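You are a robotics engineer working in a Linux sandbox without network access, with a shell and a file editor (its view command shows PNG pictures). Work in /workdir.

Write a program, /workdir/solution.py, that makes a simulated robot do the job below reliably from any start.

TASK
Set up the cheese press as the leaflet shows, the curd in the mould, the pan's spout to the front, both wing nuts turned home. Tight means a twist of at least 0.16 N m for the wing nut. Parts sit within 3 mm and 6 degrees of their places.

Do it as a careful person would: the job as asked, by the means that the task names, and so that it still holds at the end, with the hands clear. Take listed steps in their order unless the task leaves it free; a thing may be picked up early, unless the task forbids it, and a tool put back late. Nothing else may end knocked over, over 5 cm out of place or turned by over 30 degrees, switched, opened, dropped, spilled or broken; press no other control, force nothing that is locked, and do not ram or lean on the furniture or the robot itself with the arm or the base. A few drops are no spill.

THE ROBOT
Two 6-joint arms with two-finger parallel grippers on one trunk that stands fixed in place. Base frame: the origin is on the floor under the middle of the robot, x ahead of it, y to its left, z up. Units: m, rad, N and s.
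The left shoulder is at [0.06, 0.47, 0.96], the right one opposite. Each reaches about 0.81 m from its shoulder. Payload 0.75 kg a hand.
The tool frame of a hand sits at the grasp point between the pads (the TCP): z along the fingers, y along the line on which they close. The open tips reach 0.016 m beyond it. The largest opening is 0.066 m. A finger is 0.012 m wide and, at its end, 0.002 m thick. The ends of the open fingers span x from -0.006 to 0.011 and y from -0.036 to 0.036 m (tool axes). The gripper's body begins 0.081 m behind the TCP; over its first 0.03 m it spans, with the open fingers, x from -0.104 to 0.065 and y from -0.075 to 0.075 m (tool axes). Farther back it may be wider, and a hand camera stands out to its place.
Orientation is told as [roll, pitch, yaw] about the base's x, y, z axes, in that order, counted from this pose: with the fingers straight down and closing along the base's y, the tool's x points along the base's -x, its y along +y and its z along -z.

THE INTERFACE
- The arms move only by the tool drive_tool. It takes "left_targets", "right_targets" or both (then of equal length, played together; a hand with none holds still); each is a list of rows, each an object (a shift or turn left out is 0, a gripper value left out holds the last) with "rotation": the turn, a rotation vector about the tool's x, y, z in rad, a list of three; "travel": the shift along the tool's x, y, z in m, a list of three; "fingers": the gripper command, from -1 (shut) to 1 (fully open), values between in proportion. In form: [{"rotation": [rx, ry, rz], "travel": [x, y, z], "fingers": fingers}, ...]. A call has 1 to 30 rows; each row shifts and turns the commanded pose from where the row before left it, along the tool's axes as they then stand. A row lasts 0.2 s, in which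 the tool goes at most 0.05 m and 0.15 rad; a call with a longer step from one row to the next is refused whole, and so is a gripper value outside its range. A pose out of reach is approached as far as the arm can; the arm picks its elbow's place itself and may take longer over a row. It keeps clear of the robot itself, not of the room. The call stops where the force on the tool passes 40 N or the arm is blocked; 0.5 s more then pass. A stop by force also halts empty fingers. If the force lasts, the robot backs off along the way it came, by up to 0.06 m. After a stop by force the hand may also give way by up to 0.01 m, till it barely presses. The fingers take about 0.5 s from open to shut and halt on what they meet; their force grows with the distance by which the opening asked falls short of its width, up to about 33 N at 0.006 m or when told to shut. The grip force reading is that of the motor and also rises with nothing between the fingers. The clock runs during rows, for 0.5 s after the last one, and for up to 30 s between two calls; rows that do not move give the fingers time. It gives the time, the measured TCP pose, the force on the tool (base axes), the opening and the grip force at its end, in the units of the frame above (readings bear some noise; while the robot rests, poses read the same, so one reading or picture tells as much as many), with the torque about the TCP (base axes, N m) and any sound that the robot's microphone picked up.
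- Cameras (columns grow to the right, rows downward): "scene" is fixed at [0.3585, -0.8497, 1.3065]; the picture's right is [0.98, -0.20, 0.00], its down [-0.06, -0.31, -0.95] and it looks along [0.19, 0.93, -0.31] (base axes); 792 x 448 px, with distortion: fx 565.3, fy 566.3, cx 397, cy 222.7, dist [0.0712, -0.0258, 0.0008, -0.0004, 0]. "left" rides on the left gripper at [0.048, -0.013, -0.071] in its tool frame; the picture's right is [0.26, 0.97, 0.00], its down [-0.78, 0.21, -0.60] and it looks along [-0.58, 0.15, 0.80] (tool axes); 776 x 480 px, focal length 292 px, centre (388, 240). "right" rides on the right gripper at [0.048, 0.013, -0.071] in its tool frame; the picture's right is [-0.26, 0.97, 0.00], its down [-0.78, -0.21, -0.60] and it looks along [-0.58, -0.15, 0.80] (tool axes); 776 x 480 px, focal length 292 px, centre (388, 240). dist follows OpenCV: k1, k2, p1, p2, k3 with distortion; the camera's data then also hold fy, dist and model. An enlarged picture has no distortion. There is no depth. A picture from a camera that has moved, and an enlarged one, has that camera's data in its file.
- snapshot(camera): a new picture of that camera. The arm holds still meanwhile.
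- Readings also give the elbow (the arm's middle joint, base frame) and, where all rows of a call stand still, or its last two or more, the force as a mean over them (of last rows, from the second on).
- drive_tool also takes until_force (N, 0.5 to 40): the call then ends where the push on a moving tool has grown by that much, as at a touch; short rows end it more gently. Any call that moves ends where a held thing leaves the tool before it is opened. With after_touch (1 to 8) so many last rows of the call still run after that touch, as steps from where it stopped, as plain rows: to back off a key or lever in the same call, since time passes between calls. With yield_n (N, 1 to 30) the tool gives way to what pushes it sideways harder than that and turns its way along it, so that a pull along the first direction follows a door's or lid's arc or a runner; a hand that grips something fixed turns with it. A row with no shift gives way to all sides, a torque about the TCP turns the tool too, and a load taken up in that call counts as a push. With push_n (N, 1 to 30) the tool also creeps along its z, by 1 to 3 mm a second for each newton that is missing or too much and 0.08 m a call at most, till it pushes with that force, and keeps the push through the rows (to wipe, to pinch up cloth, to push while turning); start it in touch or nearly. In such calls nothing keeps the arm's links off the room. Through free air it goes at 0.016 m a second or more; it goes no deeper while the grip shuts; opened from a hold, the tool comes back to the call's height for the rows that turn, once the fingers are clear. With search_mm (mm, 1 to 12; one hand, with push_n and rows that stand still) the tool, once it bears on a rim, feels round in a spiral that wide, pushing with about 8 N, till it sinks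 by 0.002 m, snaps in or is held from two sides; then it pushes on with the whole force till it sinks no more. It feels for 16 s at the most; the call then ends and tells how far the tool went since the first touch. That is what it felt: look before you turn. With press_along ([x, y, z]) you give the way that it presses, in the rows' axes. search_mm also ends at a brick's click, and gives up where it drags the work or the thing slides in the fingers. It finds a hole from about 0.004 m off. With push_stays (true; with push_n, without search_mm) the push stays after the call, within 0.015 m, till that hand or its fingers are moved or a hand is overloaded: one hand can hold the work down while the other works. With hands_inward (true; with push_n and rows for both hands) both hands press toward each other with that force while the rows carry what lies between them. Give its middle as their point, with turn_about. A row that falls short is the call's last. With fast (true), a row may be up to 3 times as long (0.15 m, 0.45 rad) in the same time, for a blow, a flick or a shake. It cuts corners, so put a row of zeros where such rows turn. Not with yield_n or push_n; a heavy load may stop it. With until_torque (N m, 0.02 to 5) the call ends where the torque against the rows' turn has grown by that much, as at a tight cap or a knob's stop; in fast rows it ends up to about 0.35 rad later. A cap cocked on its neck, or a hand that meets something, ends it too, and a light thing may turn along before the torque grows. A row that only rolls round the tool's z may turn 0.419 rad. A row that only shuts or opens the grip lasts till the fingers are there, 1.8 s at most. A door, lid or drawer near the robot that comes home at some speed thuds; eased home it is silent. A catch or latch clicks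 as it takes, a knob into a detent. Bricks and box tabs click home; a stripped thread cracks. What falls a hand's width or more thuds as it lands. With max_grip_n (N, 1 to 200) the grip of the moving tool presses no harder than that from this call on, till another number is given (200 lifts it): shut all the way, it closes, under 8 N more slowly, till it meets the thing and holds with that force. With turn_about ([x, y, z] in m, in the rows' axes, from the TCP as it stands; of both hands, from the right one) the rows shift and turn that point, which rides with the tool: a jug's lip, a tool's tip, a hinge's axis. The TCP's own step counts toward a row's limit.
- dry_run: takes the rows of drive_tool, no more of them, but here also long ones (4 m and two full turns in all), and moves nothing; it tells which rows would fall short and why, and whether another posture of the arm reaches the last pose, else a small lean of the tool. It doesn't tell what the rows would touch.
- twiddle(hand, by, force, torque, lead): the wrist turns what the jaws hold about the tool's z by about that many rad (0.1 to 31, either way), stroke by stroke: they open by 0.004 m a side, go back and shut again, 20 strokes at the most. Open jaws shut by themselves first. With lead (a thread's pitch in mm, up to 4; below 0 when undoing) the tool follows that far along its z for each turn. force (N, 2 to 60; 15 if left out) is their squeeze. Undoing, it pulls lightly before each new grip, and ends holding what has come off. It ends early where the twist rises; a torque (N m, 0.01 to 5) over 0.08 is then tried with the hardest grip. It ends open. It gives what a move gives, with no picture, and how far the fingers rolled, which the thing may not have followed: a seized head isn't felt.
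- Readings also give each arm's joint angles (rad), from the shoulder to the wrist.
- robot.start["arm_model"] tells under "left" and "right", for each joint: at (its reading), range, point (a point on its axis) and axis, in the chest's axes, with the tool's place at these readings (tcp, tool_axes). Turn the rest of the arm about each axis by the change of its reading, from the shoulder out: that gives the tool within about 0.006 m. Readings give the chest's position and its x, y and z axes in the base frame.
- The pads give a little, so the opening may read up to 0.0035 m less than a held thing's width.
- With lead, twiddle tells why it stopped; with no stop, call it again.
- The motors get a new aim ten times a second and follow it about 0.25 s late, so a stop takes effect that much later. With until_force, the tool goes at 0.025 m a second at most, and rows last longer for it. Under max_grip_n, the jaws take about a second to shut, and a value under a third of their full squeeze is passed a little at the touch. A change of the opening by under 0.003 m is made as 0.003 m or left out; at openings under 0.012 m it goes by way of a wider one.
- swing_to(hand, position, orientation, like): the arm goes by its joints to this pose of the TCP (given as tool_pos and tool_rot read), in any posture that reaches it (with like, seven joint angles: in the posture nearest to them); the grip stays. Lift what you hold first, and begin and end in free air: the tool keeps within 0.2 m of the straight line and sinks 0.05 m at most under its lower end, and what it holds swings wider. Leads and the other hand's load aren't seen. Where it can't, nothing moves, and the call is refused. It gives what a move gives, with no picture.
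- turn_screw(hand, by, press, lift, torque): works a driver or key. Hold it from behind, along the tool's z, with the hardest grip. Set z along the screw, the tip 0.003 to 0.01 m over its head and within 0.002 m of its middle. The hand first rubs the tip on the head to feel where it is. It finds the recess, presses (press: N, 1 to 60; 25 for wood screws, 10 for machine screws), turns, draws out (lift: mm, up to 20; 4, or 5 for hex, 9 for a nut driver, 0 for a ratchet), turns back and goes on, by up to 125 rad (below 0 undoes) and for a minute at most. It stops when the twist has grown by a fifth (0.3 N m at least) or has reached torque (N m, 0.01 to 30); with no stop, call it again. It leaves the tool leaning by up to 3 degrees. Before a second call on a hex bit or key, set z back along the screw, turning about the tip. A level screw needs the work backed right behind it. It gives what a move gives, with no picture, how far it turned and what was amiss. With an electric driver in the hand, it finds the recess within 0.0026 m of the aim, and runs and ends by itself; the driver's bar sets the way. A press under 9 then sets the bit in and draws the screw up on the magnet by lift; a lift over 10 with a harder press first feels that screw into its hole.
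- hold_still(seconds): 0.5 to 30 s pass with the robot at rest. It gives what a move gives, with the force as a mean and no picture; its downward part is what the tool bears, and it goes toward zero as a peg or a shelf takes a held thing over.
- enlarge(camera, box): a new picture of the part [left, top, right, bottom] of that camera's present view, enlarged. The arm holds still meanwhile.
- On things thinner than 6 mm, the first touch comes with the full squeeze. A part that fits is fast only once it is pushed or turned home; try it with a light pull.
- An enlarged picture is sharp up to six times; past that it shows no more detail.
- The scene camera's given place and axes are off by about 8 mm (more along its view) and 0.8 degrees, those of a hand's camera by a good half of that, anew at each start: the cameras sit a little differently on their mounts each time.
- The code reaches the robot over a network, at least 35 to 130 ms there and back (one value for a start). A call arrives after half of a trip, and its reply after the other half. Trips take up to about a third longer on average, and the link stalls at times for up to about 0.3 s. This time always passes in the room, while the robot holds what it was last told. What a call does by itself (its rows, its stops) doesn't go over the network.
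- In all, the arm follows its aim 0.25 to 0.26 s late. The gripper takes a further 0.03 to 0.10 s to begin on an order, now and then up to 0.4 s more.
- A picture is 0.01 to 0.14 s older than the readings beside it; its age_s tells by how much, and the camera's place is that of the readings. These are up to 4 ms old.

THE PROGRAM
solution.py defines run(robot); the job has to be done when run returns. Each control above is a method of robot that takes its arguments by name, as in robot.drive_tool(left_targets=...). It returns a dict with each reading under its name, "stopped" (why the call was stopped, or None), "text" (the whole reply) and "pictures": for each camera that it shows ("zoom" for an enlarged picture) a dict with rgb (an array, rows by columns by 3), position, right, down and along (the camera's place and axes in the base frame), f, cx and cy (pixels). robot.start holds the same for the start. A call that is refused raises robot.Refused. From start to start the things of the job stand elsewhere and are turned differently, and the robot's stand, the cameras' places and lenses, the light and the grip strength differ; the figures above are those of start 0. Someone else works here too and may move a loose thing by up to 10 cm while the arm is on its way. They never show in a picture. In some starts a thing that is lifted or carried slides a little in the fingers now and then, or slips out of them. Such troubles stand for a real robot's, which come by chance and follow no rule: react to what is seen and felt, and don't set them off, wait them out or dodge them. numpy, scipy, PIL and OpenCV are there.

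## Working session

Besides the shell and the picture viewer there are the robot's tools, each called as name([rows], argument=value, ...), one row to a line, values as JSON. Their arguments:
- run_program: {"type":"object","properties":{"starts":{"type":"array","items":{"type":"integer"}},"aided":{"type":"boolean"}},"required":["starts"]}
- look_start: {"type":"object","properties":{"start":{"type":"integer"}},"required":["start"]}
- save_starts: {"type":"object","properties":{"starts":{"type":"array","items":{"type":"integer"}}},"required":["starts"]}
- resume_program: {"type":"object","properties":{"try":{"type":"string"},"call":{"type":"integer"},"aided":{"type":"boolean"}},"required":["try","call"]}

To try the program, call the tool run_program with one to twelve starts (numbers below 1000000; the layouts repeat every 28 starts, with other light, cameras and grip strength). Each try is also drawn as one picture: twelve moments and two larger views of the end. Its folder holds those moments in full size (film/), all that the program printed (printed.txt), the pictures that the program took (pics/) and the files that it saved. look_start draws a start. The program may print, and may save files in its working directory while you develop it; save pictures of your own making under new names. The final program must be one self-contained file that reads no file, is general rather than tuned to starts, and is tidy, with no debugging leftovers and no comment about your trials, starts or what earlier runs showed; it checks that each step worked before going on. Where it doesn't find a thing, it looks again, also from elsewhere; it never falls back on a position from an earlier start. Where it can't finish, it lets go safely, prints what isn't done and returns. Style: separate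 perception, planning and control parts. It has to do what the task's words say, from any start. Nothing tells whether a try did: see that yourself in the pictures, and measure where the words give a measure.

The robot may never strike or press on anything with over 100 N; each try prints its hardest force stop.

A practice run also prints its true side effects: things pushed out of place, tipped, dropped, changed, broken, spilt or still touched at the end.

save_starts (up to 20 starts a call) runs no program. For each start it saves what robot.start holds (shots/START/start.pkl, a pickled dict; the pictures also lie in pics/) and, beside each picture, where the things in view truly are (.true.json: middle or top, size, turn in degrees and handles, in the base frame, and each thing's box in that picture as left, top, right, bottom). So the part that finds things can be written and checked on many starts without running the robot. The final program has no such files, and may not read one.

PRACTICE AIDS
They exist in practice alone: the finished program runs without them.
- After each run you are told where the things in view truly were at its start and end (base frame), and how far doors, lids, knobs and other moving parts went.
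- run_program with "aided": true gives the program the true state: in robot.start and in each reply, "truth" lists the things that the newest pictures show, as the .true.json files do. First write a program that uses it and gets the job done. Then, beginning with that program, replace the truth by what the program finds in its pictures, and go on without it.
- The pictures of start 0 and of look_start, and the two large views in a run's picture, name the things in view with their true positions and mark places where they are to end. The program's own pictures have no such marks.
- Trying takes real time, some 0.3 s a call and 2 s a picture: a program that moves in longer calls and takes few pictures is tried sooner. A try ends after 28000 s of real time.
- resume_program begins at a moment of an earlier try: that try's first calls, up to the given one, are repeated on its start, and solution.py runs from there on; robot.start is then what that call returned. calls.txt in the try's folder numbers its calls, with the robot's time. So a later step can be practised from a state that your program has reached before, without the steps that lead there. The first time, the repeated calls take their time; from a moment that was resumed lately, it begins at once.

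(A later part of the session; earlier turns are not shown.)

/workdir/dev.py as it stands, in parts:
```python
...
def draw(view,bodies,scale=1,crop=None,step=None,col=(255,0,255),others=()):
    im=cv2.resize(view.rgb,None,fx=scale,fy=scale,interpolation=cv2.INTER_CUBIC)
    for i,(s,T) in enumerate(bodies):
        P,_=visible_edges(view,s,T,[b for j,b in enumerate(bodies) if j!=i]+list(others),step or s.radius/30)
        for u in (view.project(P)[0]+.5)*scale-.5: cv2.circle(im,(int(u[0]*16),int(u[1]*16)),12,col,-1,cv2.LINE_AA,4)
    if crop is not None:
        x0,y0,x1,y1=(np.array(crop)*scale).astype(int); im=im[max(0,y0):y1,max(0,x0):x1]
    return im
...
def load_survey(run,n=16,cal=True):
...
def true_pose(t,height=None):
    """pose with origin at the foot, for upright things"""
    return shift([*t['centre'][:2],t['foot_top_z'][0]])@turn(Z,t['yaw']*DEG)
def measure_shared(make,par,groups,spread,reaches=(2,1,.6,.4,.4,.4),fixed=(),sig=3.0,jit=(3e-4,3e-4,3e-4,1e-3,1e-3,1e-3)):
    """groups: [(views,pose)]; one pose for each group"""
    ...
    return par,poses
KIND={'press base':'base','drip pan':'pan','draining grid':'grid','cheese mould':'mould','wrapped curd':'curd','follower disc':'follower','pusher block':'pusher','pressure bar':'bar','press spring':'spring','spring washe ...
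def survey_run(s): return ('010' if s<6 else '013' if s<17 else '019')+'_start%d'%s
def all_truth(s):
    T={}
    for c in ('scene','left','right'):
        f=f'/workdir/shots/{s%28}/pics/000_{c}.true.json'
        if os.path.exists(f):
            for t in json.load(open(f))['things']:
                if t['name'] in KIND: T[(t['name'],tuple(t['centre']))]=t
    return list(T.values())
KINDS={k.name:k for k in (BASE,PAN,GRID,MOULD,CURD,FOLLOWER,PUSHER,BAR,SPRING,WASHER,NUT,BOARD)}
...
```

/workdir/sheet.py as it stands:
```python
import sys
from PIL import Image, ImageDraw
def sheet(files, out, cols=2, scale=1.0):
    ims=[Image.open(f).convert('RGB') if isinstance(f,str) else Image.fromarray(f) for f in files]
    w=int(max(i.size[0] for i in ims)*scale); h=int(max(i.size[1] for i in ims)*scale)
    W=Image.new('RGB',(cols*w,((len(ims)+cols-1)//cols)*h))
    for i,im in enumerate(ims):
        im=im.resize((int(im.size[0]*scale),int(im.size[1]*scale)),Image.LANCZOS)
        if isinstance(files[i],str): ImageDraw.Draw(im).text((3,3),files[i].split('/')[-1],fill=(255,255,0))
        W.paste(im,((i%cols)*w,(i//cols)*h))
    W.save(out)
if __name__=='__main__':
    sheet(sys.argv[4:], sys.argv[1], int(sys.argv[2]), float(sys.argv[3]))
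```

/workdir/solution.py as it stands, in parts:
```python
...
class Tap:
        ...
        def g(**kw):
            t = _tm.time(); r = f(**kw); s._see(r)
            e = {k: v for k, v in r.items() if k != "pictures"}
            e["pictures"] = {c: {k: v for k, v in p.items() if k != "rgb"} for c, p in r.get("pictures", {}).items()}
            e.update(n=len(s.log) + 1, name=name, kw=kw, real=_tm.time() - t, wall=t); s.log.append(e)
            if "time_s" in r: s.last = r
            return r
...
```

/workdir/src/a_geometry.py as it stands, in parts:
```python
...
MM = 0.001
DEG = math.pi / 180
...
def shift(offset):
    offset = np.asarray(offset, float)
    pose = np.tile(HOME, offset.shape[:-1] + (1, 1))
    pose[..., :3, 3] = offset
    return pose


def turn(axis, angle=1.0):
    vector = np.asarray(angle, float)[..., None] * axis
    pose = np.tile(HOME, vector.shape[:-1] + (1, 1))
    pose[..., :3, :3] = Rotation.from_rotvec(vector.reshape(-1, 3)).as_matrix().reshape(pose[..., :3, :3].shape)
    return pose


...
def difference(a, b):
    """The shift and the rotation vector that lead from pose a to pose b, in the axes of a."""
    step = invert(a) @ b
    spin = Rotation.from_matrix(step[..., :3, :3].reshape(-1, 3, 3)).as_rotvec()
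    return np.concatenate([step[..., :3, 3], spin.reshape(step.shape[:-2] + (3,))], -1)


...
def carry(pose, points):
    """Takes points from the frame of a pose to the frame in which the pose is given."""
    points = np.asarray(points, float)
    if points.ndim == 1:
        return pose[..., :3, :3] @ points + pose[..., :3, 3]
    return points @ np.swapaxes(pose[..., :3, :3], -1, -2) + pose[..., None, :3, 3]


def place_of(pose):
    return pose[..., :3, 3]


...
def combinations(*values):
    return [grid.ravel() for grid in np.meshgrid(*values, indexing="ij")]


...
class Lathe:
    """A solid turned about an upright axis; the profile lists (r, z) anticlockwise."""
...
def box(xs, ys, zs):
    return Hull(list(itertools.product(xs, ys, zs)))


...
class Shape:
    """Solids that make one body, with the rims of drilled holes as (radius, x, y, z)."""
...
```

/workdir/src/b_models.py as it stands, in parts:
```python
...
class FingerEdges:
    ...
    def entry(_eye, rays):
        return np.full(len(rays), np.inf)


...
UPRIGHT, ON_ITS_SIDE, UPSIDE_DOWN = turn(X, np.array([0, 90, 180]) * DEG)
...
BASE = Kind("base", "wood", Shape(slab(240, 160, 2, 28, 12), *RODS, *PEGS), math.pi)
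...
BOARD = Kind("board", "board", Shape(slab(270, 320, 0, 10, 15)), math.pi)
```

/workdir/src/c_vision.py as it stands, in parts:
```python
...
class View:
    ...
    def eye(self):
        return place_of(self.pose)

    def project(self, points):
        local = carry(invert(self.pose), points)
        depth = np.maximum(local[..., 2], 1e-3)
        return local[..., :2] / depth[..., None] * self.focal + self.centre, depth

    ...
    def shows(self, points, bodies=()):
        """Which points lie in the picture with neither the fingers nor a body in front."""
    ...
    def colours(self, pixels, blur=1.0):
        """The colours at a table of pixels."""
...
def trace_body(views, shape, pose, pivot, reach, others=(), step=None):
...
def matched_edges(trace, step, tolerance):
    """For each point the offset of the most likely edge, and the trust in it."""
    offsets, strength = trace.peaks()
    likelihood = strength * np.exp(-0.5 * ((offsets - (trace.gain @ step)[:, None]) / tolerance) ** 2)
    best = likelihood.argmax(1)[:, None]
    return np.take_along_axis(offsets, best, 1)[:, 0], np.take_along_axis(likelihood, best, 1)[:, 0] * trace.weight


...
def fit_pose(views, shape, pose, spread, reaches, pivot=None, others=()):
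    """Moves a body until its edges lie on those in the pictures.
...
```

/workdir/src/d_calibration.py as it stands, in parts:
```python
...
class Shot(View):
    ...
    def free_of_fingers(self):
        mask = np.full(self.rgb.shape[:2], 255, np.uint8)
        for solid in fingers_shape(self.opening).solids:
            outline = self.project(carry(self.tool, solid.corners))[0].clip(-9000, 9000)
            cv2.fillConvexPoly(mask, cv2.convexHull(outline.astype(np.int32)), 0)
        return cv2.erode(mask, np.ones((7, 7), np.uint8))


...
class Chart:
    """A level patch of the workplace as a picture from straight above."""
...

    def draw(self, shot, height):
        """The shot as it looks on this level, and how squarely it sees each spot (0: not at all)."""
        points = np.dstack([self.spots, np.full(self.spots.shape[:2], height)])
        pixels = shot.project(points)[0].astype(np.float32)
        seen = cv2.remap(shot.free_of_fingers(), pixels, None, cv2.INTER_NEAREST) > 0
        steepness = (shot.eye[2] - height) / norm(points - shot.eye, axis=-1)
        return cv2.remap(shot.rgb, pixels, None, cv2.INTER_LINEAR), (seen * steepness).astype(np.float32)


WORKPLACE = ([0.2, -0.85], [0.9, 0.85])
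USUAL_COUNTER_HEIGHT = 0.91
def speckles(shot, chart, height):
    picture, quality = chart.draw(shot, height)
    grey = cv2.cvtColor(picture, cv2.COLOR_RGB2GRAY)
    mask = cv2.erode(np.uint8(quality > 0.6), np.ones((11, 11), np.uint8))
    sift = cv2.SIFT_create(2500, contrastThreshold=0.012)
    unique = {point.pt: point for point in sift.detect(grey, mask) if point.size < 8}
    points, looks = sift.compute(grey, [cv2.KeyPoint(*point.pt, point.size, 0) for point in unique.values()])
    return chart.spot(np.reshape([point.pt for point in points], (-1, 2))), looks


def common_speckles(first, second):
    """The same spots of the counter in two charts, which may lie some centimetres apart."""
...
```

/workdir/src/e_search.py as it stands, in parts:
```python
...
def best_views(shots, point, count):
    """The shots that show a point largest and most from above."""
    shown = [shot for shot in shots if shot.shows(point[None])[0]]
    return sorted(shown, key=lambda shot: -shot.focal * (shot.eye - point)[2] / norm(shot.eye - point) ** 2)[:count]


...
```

View /tmp/s.png

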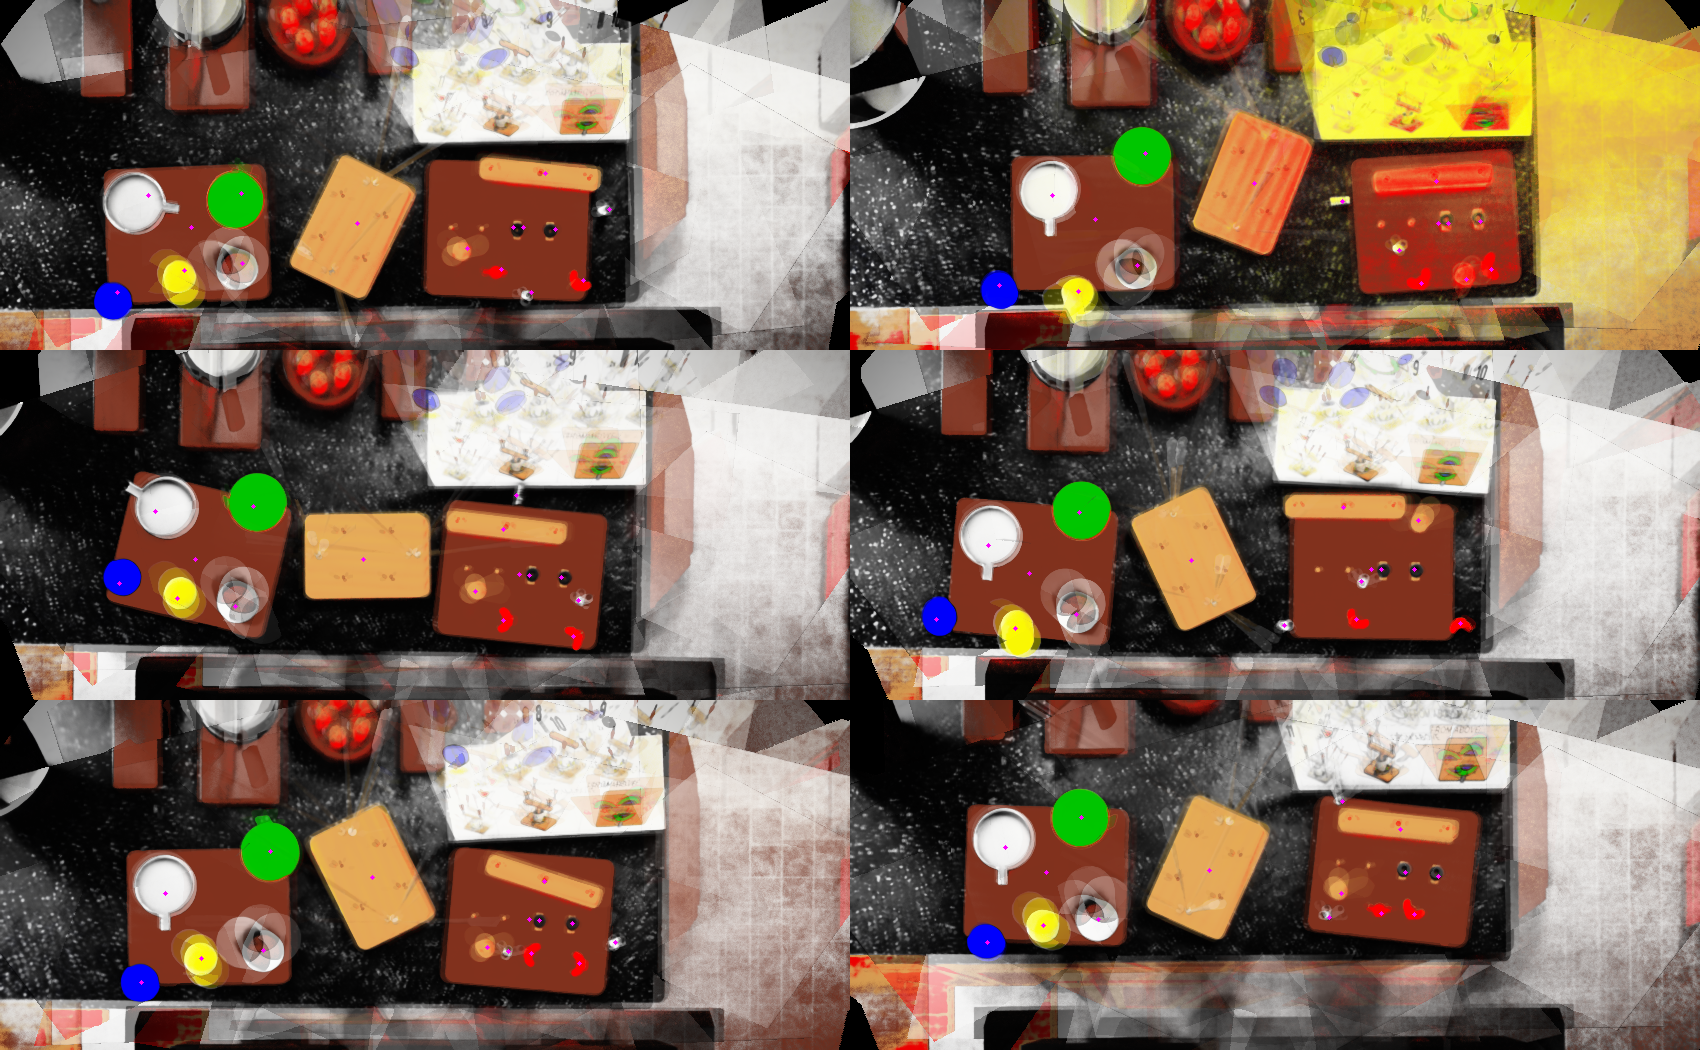

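```bash
cd /workdir && cat > t20.py <<'E'
import os; os.environ['OMP_NUM_THREADS']='1'; os.environ['OPENBLAS_NUM_THREADS']='1'
exec(open('dev.py').read()); cv2.setNumThreads(1)
for s in map(int,sys.argv[1:]):
    arms,shots,h=load_survey(survey_run(s)); ch=Chart(*WORKPLACE,1.2*MM)
    F=[speckles(v,ch,h) for v in shots]; n=[0,0,0]; g=[]
    for i,j in itertools.combinations(range(16),2):
        c=common_speckles(F[i],F[j])
        if c is not None:
            n[(i>7)+(j>7)]+=1
            if i<8<=j: g.append(np.median(c[0]-c[1],0)*1e3)
    b=[t for t in all_truth(s) if t['name']=='press base'][0]; T=true_pose(b); r=[]
    for V in (shots[:8],shots[8:]):
        P,u=fit_pose(best_views(V,place_of(T)+.03*Z,4),BASE.shape,T,np.r_[1e-2,1e-2,2e-3,.01,.01,.03],np.array([20,10,5,2.5,1.5])*MM); r.append((difference(T,P)[:3]@T[:3,:3].T*1e3).round(1))
    print(s,n,np.abs(g).max(0) if g else '',*r,flush=True)
E
time (python3 t20.py $(seq 0 2 27) > /tmp/c1.txt & python3 t20.py $(seq 1 2 27) > /tmp/c2.txt; wait); cat /tmp/c1.txt /tmp/c2.txt | sort -n
```

```text
0 [24, 28, 22] [1.61 1.59] [-3.1  5.6 -0.3] [-3.1  5.8 -0.2]
1 [16, 30, 27] [15.91 36.84] [ 2.7 -2.2 -0.8] [ 2.7 -2.  -0.3]
2 [23, 28, 25] [0.56 1.2 ] [1.3 6.5 1.1] [1.2 6.6 1.3]
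3 [19, 32, 28] [2.   1.83] [ 0.3 -1.2  0.6] [ 0.4 -1.8  0.4]
4 [21, 27, 28] [0.77 2.32] [-4.9  0.6  1.3] [-5.1 -0.8  1. ]
5 [18, 28, 27] [1.78 1.16] [-5.3 -2.2 -0.3] [-5.5 -2.6 -0.4]
6 [21, 30, 26] [1.45 1.29] [ 7.  -2.6  1.3] [ 7.2 -4.1  3.2]
7 [24, 28, 27] [1.26 1.93] [-0.6  0.7 -0.1] [-0.4  1.9  0.2]
8 [24, 33, 23] [1.33 1.13] [ 5.2 -6.7  0.4] [ 4.9 -6.8  0.5]
9 [23, 28, 26] [4.96 2.55] [-7.9 11.2  0.2] [-7.  10.3  2.1]
10 [25, 31, 25] [1.11 1.87] [ 1.7 -3.1  0.3] [ 1.6 -3.2  0.2]
11 [26, 29, 25] [3.67 2.82] [ 3.6 -4.5  1.4] [ 3.7 -3.4  0.8]
12 [22, 30, 25] [2.63 3.47] [ 2.9 -5.9  1. ] [ 3.1 -5.4  0.7]
13 [24, 26, 23] [0.78 2.26] [5.8 0.8 0.7] [5.7 1.2 0.3]
14 [21, 24, 23] [1.29 1.35] [ 3.  -4.8  1.5] [ 3.  -4.7  1.8]
15 [21, 24, 24] [1.07 1.91] [2.8 0.  1.1] [3.  0.2 0.6]
16 [25, 28, 24] [0.92 1.65] [2.1 1.2 0.8] [2.  1.3 2.6]
17 [24, 28, 28] [0.41 0.77] [-3.9 -1.7 -0.1] [-3.8 -1.7 -0.4]
18 [27, 26, 26] [38.08 33.23] [-2.8  2.6  1.1] [-2.8  1.4  0.9]
19 [22, 29, 23] [1.37 1.23] [ 3.   4.6 -0.3] [2.7 3.3 0.1]
20 [22, 31, 26] [ 8.08 10.37] [-0.2  1.6  0.9] [-0.3  1.6  1. ]
21 [26, 26, 28] [8.84 7.37] [-1.3  0.3  1. ] [-1.7  1.3  2. ]
22 [23, 33, 26] [1.8  1.81] [1.6 1.8 0.9] [1.7 3.5 0.4]
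23 [24, 33, 28] [2.35 1.77] [-2.   1.5  1.1] [-2.   1.4  1.2]
24 [21, 36, 25] [1.64 3.45] [-0.9  6.1  1.3] [-0.9  5.4  0.3]
25 [23, 37, 26] [2.43 2.93] [ 0.4  0.4 -0.3] [ 0.5  0.3 -0.1]
26 [25, 26, 25] [1.56 1.63] [5.2 1.  1. ] [ 5.  -0.2  1.3]
27 [24, 24, 25] [1.22 1.4 ] [-1.3 -1.5 -0.2] [-1.1 -2.4 -0.9]
real	3m50.769s
user	6m22.358s
sys	1m2.738s
```

```bash
cd /workdir && cat > src/e_search.py <<'E'


# ---- Finding things: colours say where to look, edges say what is there -----------------

# The mean and the spread of a material's log brightness, warmth and purple tint.
MATERIALS = {"dark": [(4.0, -0.03, -0.01), (0.35, 0.08, 0.03)], "board": [(4.35, 0.34, 0.07), (0.3, 0.1, 0.035)],
             "wood": [(4.95, 0.25, -0.06), (0.3, 0.06, 0.03)], "brass": [(4.4, 0.52, -0.23), (0.5, 0.13, 0.08)],
             "curd": [(5.2, 0.1, -0.07), (0.25, 0.045, 0.025)], "green": [(4.8, -0.07, -0.45), (0.3, 0.07, 0.1)],
             "blue": [(4.7, -0.45, -0.03), (0.3, 0.09, 0.04)], "pale": [(4.95, 0.01, 0.0), (0.4, 0.06, 0.025)]}


def material_odds(rgb):
    """How likely each pixel shows each material; the picture's greys set its white balance."""
    tone = np.log(cv2.GaussianBlur(np.float32(rgb), (0, 0), 1.3) + 8) @ np.float32([[0, 0.5, 0.5], [1, 0, -1], [0, -0.5, 0.5]])
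    for _ in range(2):
        tone[..., 1:] -= np.median(tone[norm(tone[..., 1:], axis=-1) < 0.2][::20, 1:], axis=0)
    odds = np.array([(1 + np.square((tone - mean) / spread) @ np.float32([1 / 8] * 3)) ** -6
                     for mean, spread in np.float32([*MATERIALS.values()])])
    return dict(zip(MATERIALS, odds / (odds.sum(0) + 1e-5)))


def best_views(shots, point, count):
    """The shots that show a point largest and most from above."""
    shown = [shot for shot in shots if shot.shows(point[None])[0]]
    return sorted(shown, key=lambda shot: -shot.focal * (shot.eye - point)[2] / norm(shot.eye - point) ** 2)[:count]


def edge_support(views, shape, pose, others=()):
    trace = trace_body(views, shape, pose, pose, 2 * MM, others)
    return matched_edges(trace, np.zeros(6), 1.2)[1].sum() / trace.weight.sum() if trace else 0.0


def stencil(shape, orientation, cell):
    """Weighs a shape's outline from above against a band round it."""
    half = math.ceil(shape.radius / cell) + 6
    spots = (np.indices((2 * half + 1,) * 2).reshape(2, -1).T - half) * cell
    rays = np.insert(spots, 2, -50, axis=1) @ orientation[:3, :3]
    inside = np.float32(np.isfinite(shape.entry(shape.centre + 50 * orientation[2, :3], rays))).reshape(2 * half + 1, -1)
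    band = cv2.dilate(inside, np.ones((11, 11))) - cv2.dilate(inside, np.ones((3, 3)))
    return inside / inside.sum() - band / band.sum()


class Survey:
    """What a number of shots agree to show of the workplace."""
    CELL, LOW = 2 * MM, 16 * MM

    def __init__(self, shots, height):
        self.shots, self.height, self.chart = shots, height, Chart(*WORKPLACE, self.CELL)
        self.odds = [material_odds(shot.rgb) for shot in shots]
        self.levels = {}

    def share(self, material, level=LOW):
        """The share of a material in the views of each spot on a level above the counter."""
        if level not in self.levels:
            self.levels[level] = [self.chart.lookup(shot, self.height + level) for shot in self.shots]
        votes, total = 0, 0.02
        for odds, (pixels, steepness) in zip(self.odds, self.levels[level]):
            weight = (steepness > 0.4) * steepness ** 4
            votes, total = votes + weight * cv2.remap(odds[material], pixels, None, cv2.INTER_LINEAR), total + weight
        return votes / total

    def guesses(self, kind):
        """Likely poses of a thing by its colour and outline, with their scores."""
        coarse = math.ceil(kind.shape.radius / 0.045)
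        for rest in kind.rests:
            stature = np.ptp(carry(rest, kind.shape.corners)[:, 2])
            share = self.share(kind.material)
            if 0.036 < stature < 0.1:
                share = np.minimum(share, self.share(kind.material, round(stature, 2)))
            share = cv2.blur(share, (coarse, coarse))[::coarse, ::coarse]
            pattern = stencil(kind.shape, rest, coarse * self.CELL)
            period = 2 * math.pi if rest is ON_ITS_SIDE else kind.period
            yaws = np.arange(0, period + 1e-6, min(0.3, 0.012 / kind.shape.radius))
            scores = np.array([cv2.filter2D(share, -1, cv2.warpAffine(
                pattern, cv2.getRotationMatrix2D((len(pattern) // 2,) * 2, yaw / DEG, 1), pattern.shape)) for yaw in yaws])
            best = scores.max(0)
            for row, column in np.argwhere((best == cv2.dilate(best, np.ones((11, 11)))) & (best > 0.08)):
                pose = turn(Z, yaws[scores[:, row, column].argmax()]) @ rest @ shift(-kind.shape.centre)
                foot = self.height - carry(pose, kind.shape.corners)[:, 2].min()
                yield best[row, column], shift([*self.chart.spots[row * coarse, column * coarse], foot]) @ pose
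E
python3 - <<'E'
s=open('/workdir/src/d_calibration.py').read()
a=s.index('    def draw(self, shot, height):'); b=s.index('WORKPLACE =')
s=s[:a]+'''    def lookup(self, shot, height):
        """The shot's pixel for each spot on a level, and how steeply it is seen there (0: not at all)."""
        points = np.dstack([self.spots, np.full(self.spots.shape[:2], height)])
        pixels = shot.project(points)[0].astype(np.float32)
        seen = cv2.remap(shot.free_of_fingers(), pixels, None, cv2.INTER_NEAREST) > 0
        return pixels, np.float32(seen * (shot.eye[2] - height) / norm(points - shot.eye, axis=-1))


'''+s[b:]
s=s.replace('''    picture, quality = chart.draw(shot, height)
    grey = cv2.cvtColor(picture, cv2.COLOR_RGB2GRAY)
    mask = cv2.erode(np.uint8(quality > 0.6)''','''    pixels, steepness = chart.lookup(shot, height)
    grey = cv2.remap(cv2.cvtColor(shot.rgb, cv2.COLOR_RGB2GRAY), pixels, None, cv2.INTER_LINEAR)
    mask = cv2.erode(np.uint8(steepness > 0.6)''')
open('/workdir/src/d_calibration.py','w').write(s)
E
cat > t18.py <<'E'
import os; os.environ['OMP_NUM_THREADS']='1'; os.environ['OPENBLAS_NUM_THREADS']='1'
exec(open('dev.py').read()); cv2.setNumThreads(1)
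for s in map(int,sys.argv[1:]):
    arms,shots,h=load_survey(survey_run(s)); t0=time.time(); S=Survey(shots,h); t1=time.time(); TT=all_truth(s); o=[]
    bx=[t['centre'] for t in TT if 'board' in t['name']][0][0]; by=[t['centre'][1] for t in TT if 'base' in t['name']][0]
    for k in KINDS.values():
        G=sorted([g for g in S.guesses(k) if abs(g[1][0,3]-bx)<.21 and -.57<g[1][1,3]-by<.65],key=lambda g:-g[0]); C=np.array([carry(T,k.shape.centre)[:2] for _,T in G]); hit=np.zeros(len(G),bool); r=[]
        for t in TT:
            if KIND[t['name']]==k.name:
                m=norm(C-t['centre'][:2],axis=1)<(.03 if s==9 else .02); hit|=m
                r.append('%d:%.2f'%(m.argmax(),G[m.argmax()][0]) if m.any() else 'MISS')
        if k.name not in ('grid','follower','nut'): o.append(k.name[:3]+' '+','.join(r)+'/%.2f'%max([g[0] for g,x in zip(G,hit) if not x]+[0]))
    print(s,'%.0f+%.0fs'%(t1-t0,time.time()-t1),' '.join(o).replace('0.','.'),flush=True)
E
time (python3 t18.py 8 9 10 17 19 2 > /tmp/c1.txt & python3 t18.py 21 22 24 26 14 11 > /tmp/c2.txt; wait); cat /tmp/c1.txt /tmp/c2.txt | sort -n
```

```text
2 4+17s bas 0:.87/.27 pan 0:.82/.33 mou 0:.48/.31 cur 0:.66/.00 pus 0:.62/.60 bar 0:.85/.57 spr 2:.46,8:.40/.48 was 0:.82,1:.78/.51 boa 0:.73,1:.50/.00
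8 5+20s bas 0:.88/.28 pan 0:.78/.44 mou 0:.53/.34 cur 0:.63/.00 pus 0:.76/.62 bar 0:.86/.57 spr 0:.55,56:.18/.54 was 1:.76,0:.77/.48 boa 0:.73,1:.56/.09
9 5+15s bas 0:.86/.32 pan 0:.76/.34 mou 0:.49/.30 cur 0:.67/.00 pus 0:.72/.64 bar 0:.87/.54 spr 2:.49,0:.57/.51 was 1:.78,0:.79/.44 boa 0:.77,1:.50/.08
10 3+16s bas 0:.88/.28 pan 0:.83/.36 mou 0:.49/.34 cur 0:.74/.00 pus 0:.81/.62 bar 0:.83/.56 spr 2:.56,0:.71/.57 was 1:.73,0:.74/.58 boa 0:.81,1:.59/.18
11 4+16s bas 0:.86/.32 pan 0:.81/.36 mou 0:.58/.34 cur 0:.69/.00 pus 0:.74/.63 bar 0:.86/.54 spr 2:.48,1:.50/.57 was 1:.70,0:.73/.53 boa 0:.75/.62
14 3+17s bas 0:.84/.28 pan 0:.74/.39 mou 0:.56/.26 cur 0:.79/.00 pus 2:.51/.57 bar 0:.82/.55 spr 5:.42,1:.53/.53 was 1:.69,0:.75/.38 boa 1:.58,0:.73/.17
17 3+18s bas 0:.85/.25 pan 0:.85/.34 mou 0:.55/.39 cur 0:.75/.00 pus 0:.78/.60 bar 0:.79/.55 spr 21:.32,1:.51/.51 was 1:.67,0:.70/.52 boa 0:.76,1:.60/.00
19 4+18s bas 0:.85/.31 pan 0:.80/.39 mou 0:.60/.35 cur 0:.66/.00 pus 0:.80/.61 bar 0:.87/.52 spr 11:.35,7:.40/.55 was 1:.69,0:.71/.49 boa 1:.53/.71
21 5+20s bas 0:.86/.30 pan 0:.81/.35 mou 0:.53/.28 cur 0:.66/.00 pus 0:.80/.65 bar 0:.88/.53 spr 6:.45,0:.57/.55 was 0:.75,1:.74/.53 boa 0:.74/.57
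22 5+14s bas 0:.89/.28 pan 0:.69/.34 mou 0:.49/.28 cur 0:.70/.00 pus 0:.71/.64 bar 0:.87/.57 spr 2:.53,0:.64/.57 was 1:.77,0:.77/.51 boa 0:.75,1:.60/.17
24 4+17s bas 0:.86/.31 pan 0:.82/.31 mou 0:.48/.27 cur 0:.57/.00 pus 0:.73/.64 bar 0:.89/.57 spr 1:.67,0:.70/.52 was 0:.61,1:.55/.55 boa 1:.65,0:.73/.00
26 4+18s bas 0:.87/.31 pan 0:.77/.33 mou 0:.49/.25 cur 0:.68/.00 pus 0:.71/.64 bar 0:.87/.55 spr 3:.48,2:.50/.52 was 0:.60,1:.54/.49 boa 0:.75,1:.58/.00
real	2m12.224s
user	4m3.680s
sys	0m14.152s
```

```bash
cd /workdir && cat > t21.py <<'E'
exec(open('dev.py').read())
I=[]
for s in map(int,sys.argv[1:]):
    arms,shots,h=load_survey(survey_run(s))
    b=[t for t in all_truth(s) if t['name']=='press base'][0]; T=true_pose(b)
    T,u=fit_pose(best_views(shots,place_of(T)+.03*Z,6),BASE.shape,T,np.r_[1e-2,1e-2,2e-3,.01,.01,.03],np.array([20,10,5,2.5,1.5])*MM)
    for side in (0,1):
        P=T@turn(Z,side*math.pi); x,z=np.meshgrid(np.arange(-120,120,.5),np.arange(32,-4,-.5)); pts=carry(P,np.dstack([x,0*x-80,z])*MM)
        c=pts[36,240]; n=-P[:3,1]
        sc=[(v.shows(pts[36,140:340:20]).mean())*((v.eye-c)@n)/norm(v.eye-c)**2 for v in shots]
        for i in np.argsort(sc)[::-1][:2]:
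            im=np.uint8(shots[i].colours(shots[i].project(pts)[0]).clip(0,255)); cv2.putText(im,'%d %s %.1f'%(s,'FB'[side],sc[i]),(2,12),0,.45,(255,0,255)); I.append(im)
sheet(I,'/tmp/s.png',4)
E
python3 t21.py 0 1 2 4 7 9 12 14 20 24 26
```

```text
(no output)
```

View /tmp/s.png

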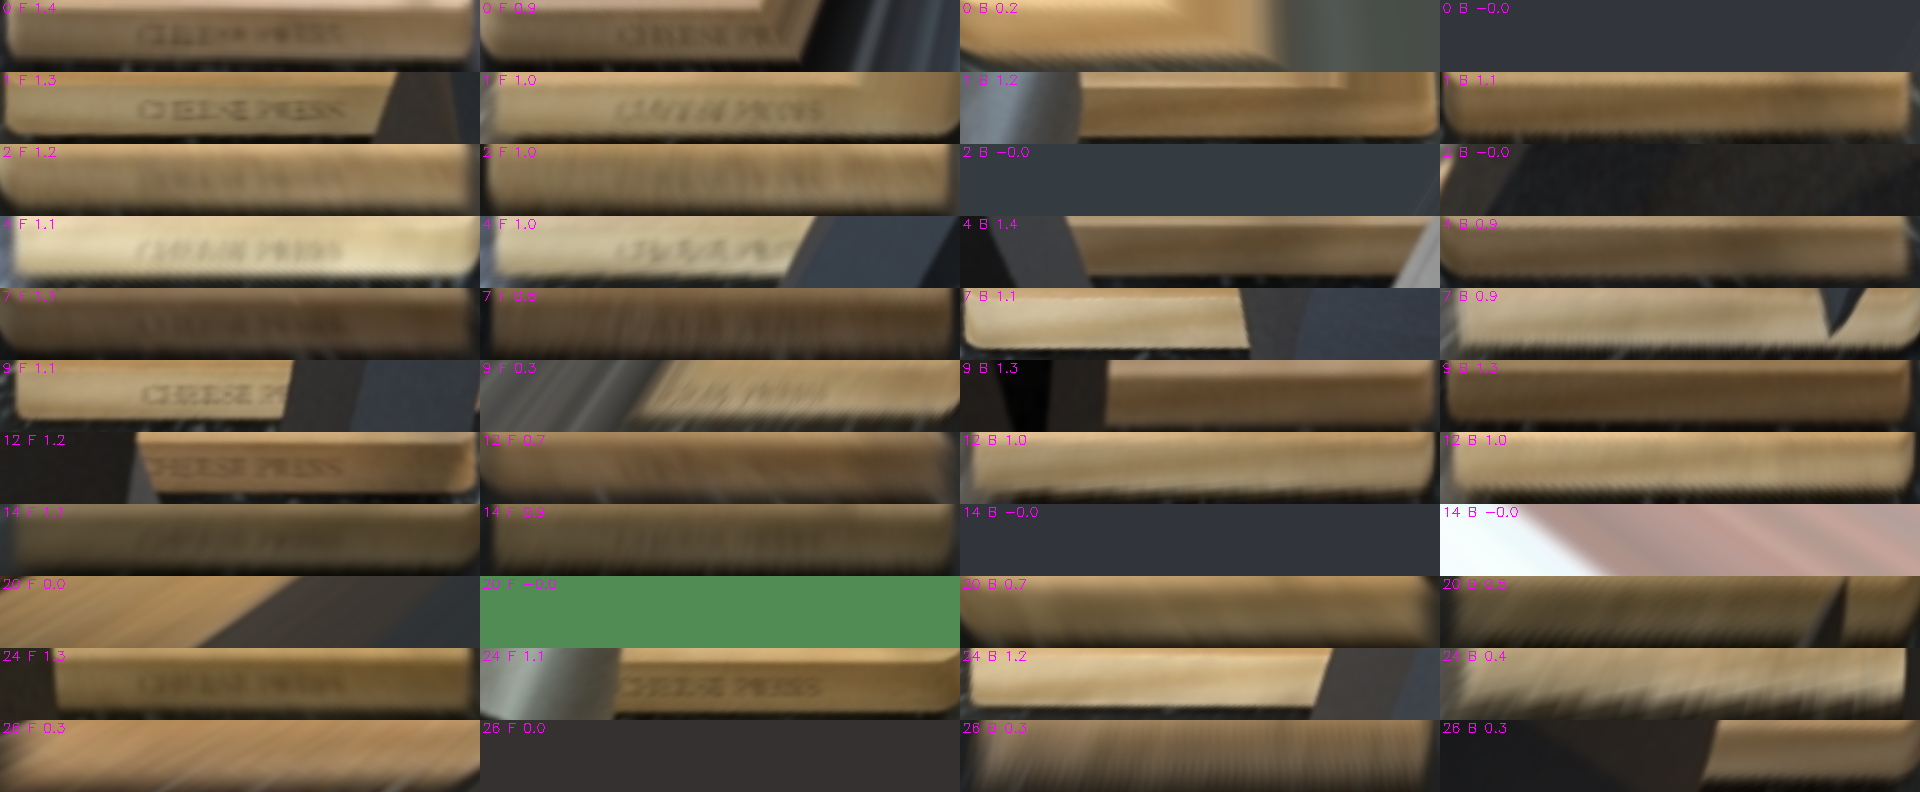

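```bash
cd /workdir
cat > t22.py <<'E'
exec(open('dev.py').read())
G=[];LG=[]
for s in (0,3,7,17,25):
    arms,shots,h=load_survey(survey_run(s))
    b=[t for t in all_truth(s) if t['name']=='press parts board'][0]; T=true_pose(b)@turn(Z,math.pi/2)
    T,u=fit_pose(best_views(shots,place_of(T)+.01*Z,6),BOARD.shape,T,np.r_[1e-2,1e-2,2e-3,.01,.01,.03],np.array([20,10,5,2.5,1.5])*MM)
    G.append((best_views(shots,place_of(T)+.01*Z,6),T))
    if s in (0,17):
        ch=Chart([-.05,-.12],[.05,.14],.3*MM); P=carry(T,np.dstack([ch.spots,0*ch.spots[...,0]+.018])); V=G[-1][0][:4]
        LG.append(np.uint8(np.median([v.colours(v.project(P)[0]) for v in V],0)))
    if s==17: S17=shots,T
def make(x,y0,y1,l,w,t,s0,s1,r,t2,xs): return Shape(*[box((x-l,x+l),(y-w,y+w),(10,t)) for y in (y0,y1)],*[Lathe([(0,10),(r,10),(r,t2),(0,t2)],(xs,y,0)) for y in (s0,s1)])
sheet(LG,'/tmp/s.png',2)
measure_shared(make,dict(x=0,y0=-20,y1=-85,l=17,w=6,t=18,s0=40,s1=90,r=3,t2=26,xs=0),G,np.r_[[1e-4]*3,[1e-4]*3],reaches=(8,6,4,3,2,1.5),sig=8)
# leaflet: plane sweep for the lean
shots,T=S17; x0=T[0,3]+.165
best=[]
for dx in np.arange(-.02,.03,.004):
  for lean in range(15,45,2):
    y,u=np.meshgrid(np.arange(-.15,.1,.002)+T[1,3],np.arange(.02,.2,.002)); P=np.dstack([x0+dx+u*math.sin(lean*DEG),y,.915+u*math.cos(lean*DEG)])
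    A=[]
    for v in shots[:8]:
        px=v.project(P)[0].astype(np.float32); m=cv2.remap(v.free_of_fingers(),px,None,cv2.INTER_NEAREST)>0; g=np.log(v.colours(px,2)[...,1]+8); g=g-cv2.GaussianBlur(g,(0,0),8); A.append(np.where(m,g,np.nan))
    A=np.array(A); ok=np.isfinite(A).sum(0)>1; best.append((np.nanvar(A[:,ok],0).mean(),dx,lean))
print(sorted(best)[:4])
E
python3 t22.py
```

```text
Traceback (most recent call last):
  File "/workdir/t22.py", line 14, in <module>
    measure_shared(make,dict(x=0,y0=-20,y1=-85,l=17,w=6,t=18,s0=40,s1=90,r=3,t2=26,xs=0),G,np.r_[[1e-4]*3,[1e-4]*3],reaches=(8,6,4,3,2,1.5),sig=8)
    ~~~~~~~~~~~~~~^^^^^^^^^^^^^^^^^^^^^^^^^^^^^^^^^^^^^^^^^^^^^^^^^^^^^^^^^^^^^^^^^^^^^^^^^^^^^^^^^^^^^^^^^^^^^^^^^^^^^^^^^^^^^^^^^^^^^^^^^^^^^^^^
  File "<string>", line 76, in measure_shared
ValueError: not enough values to unpack (expected 2, got 0)
```

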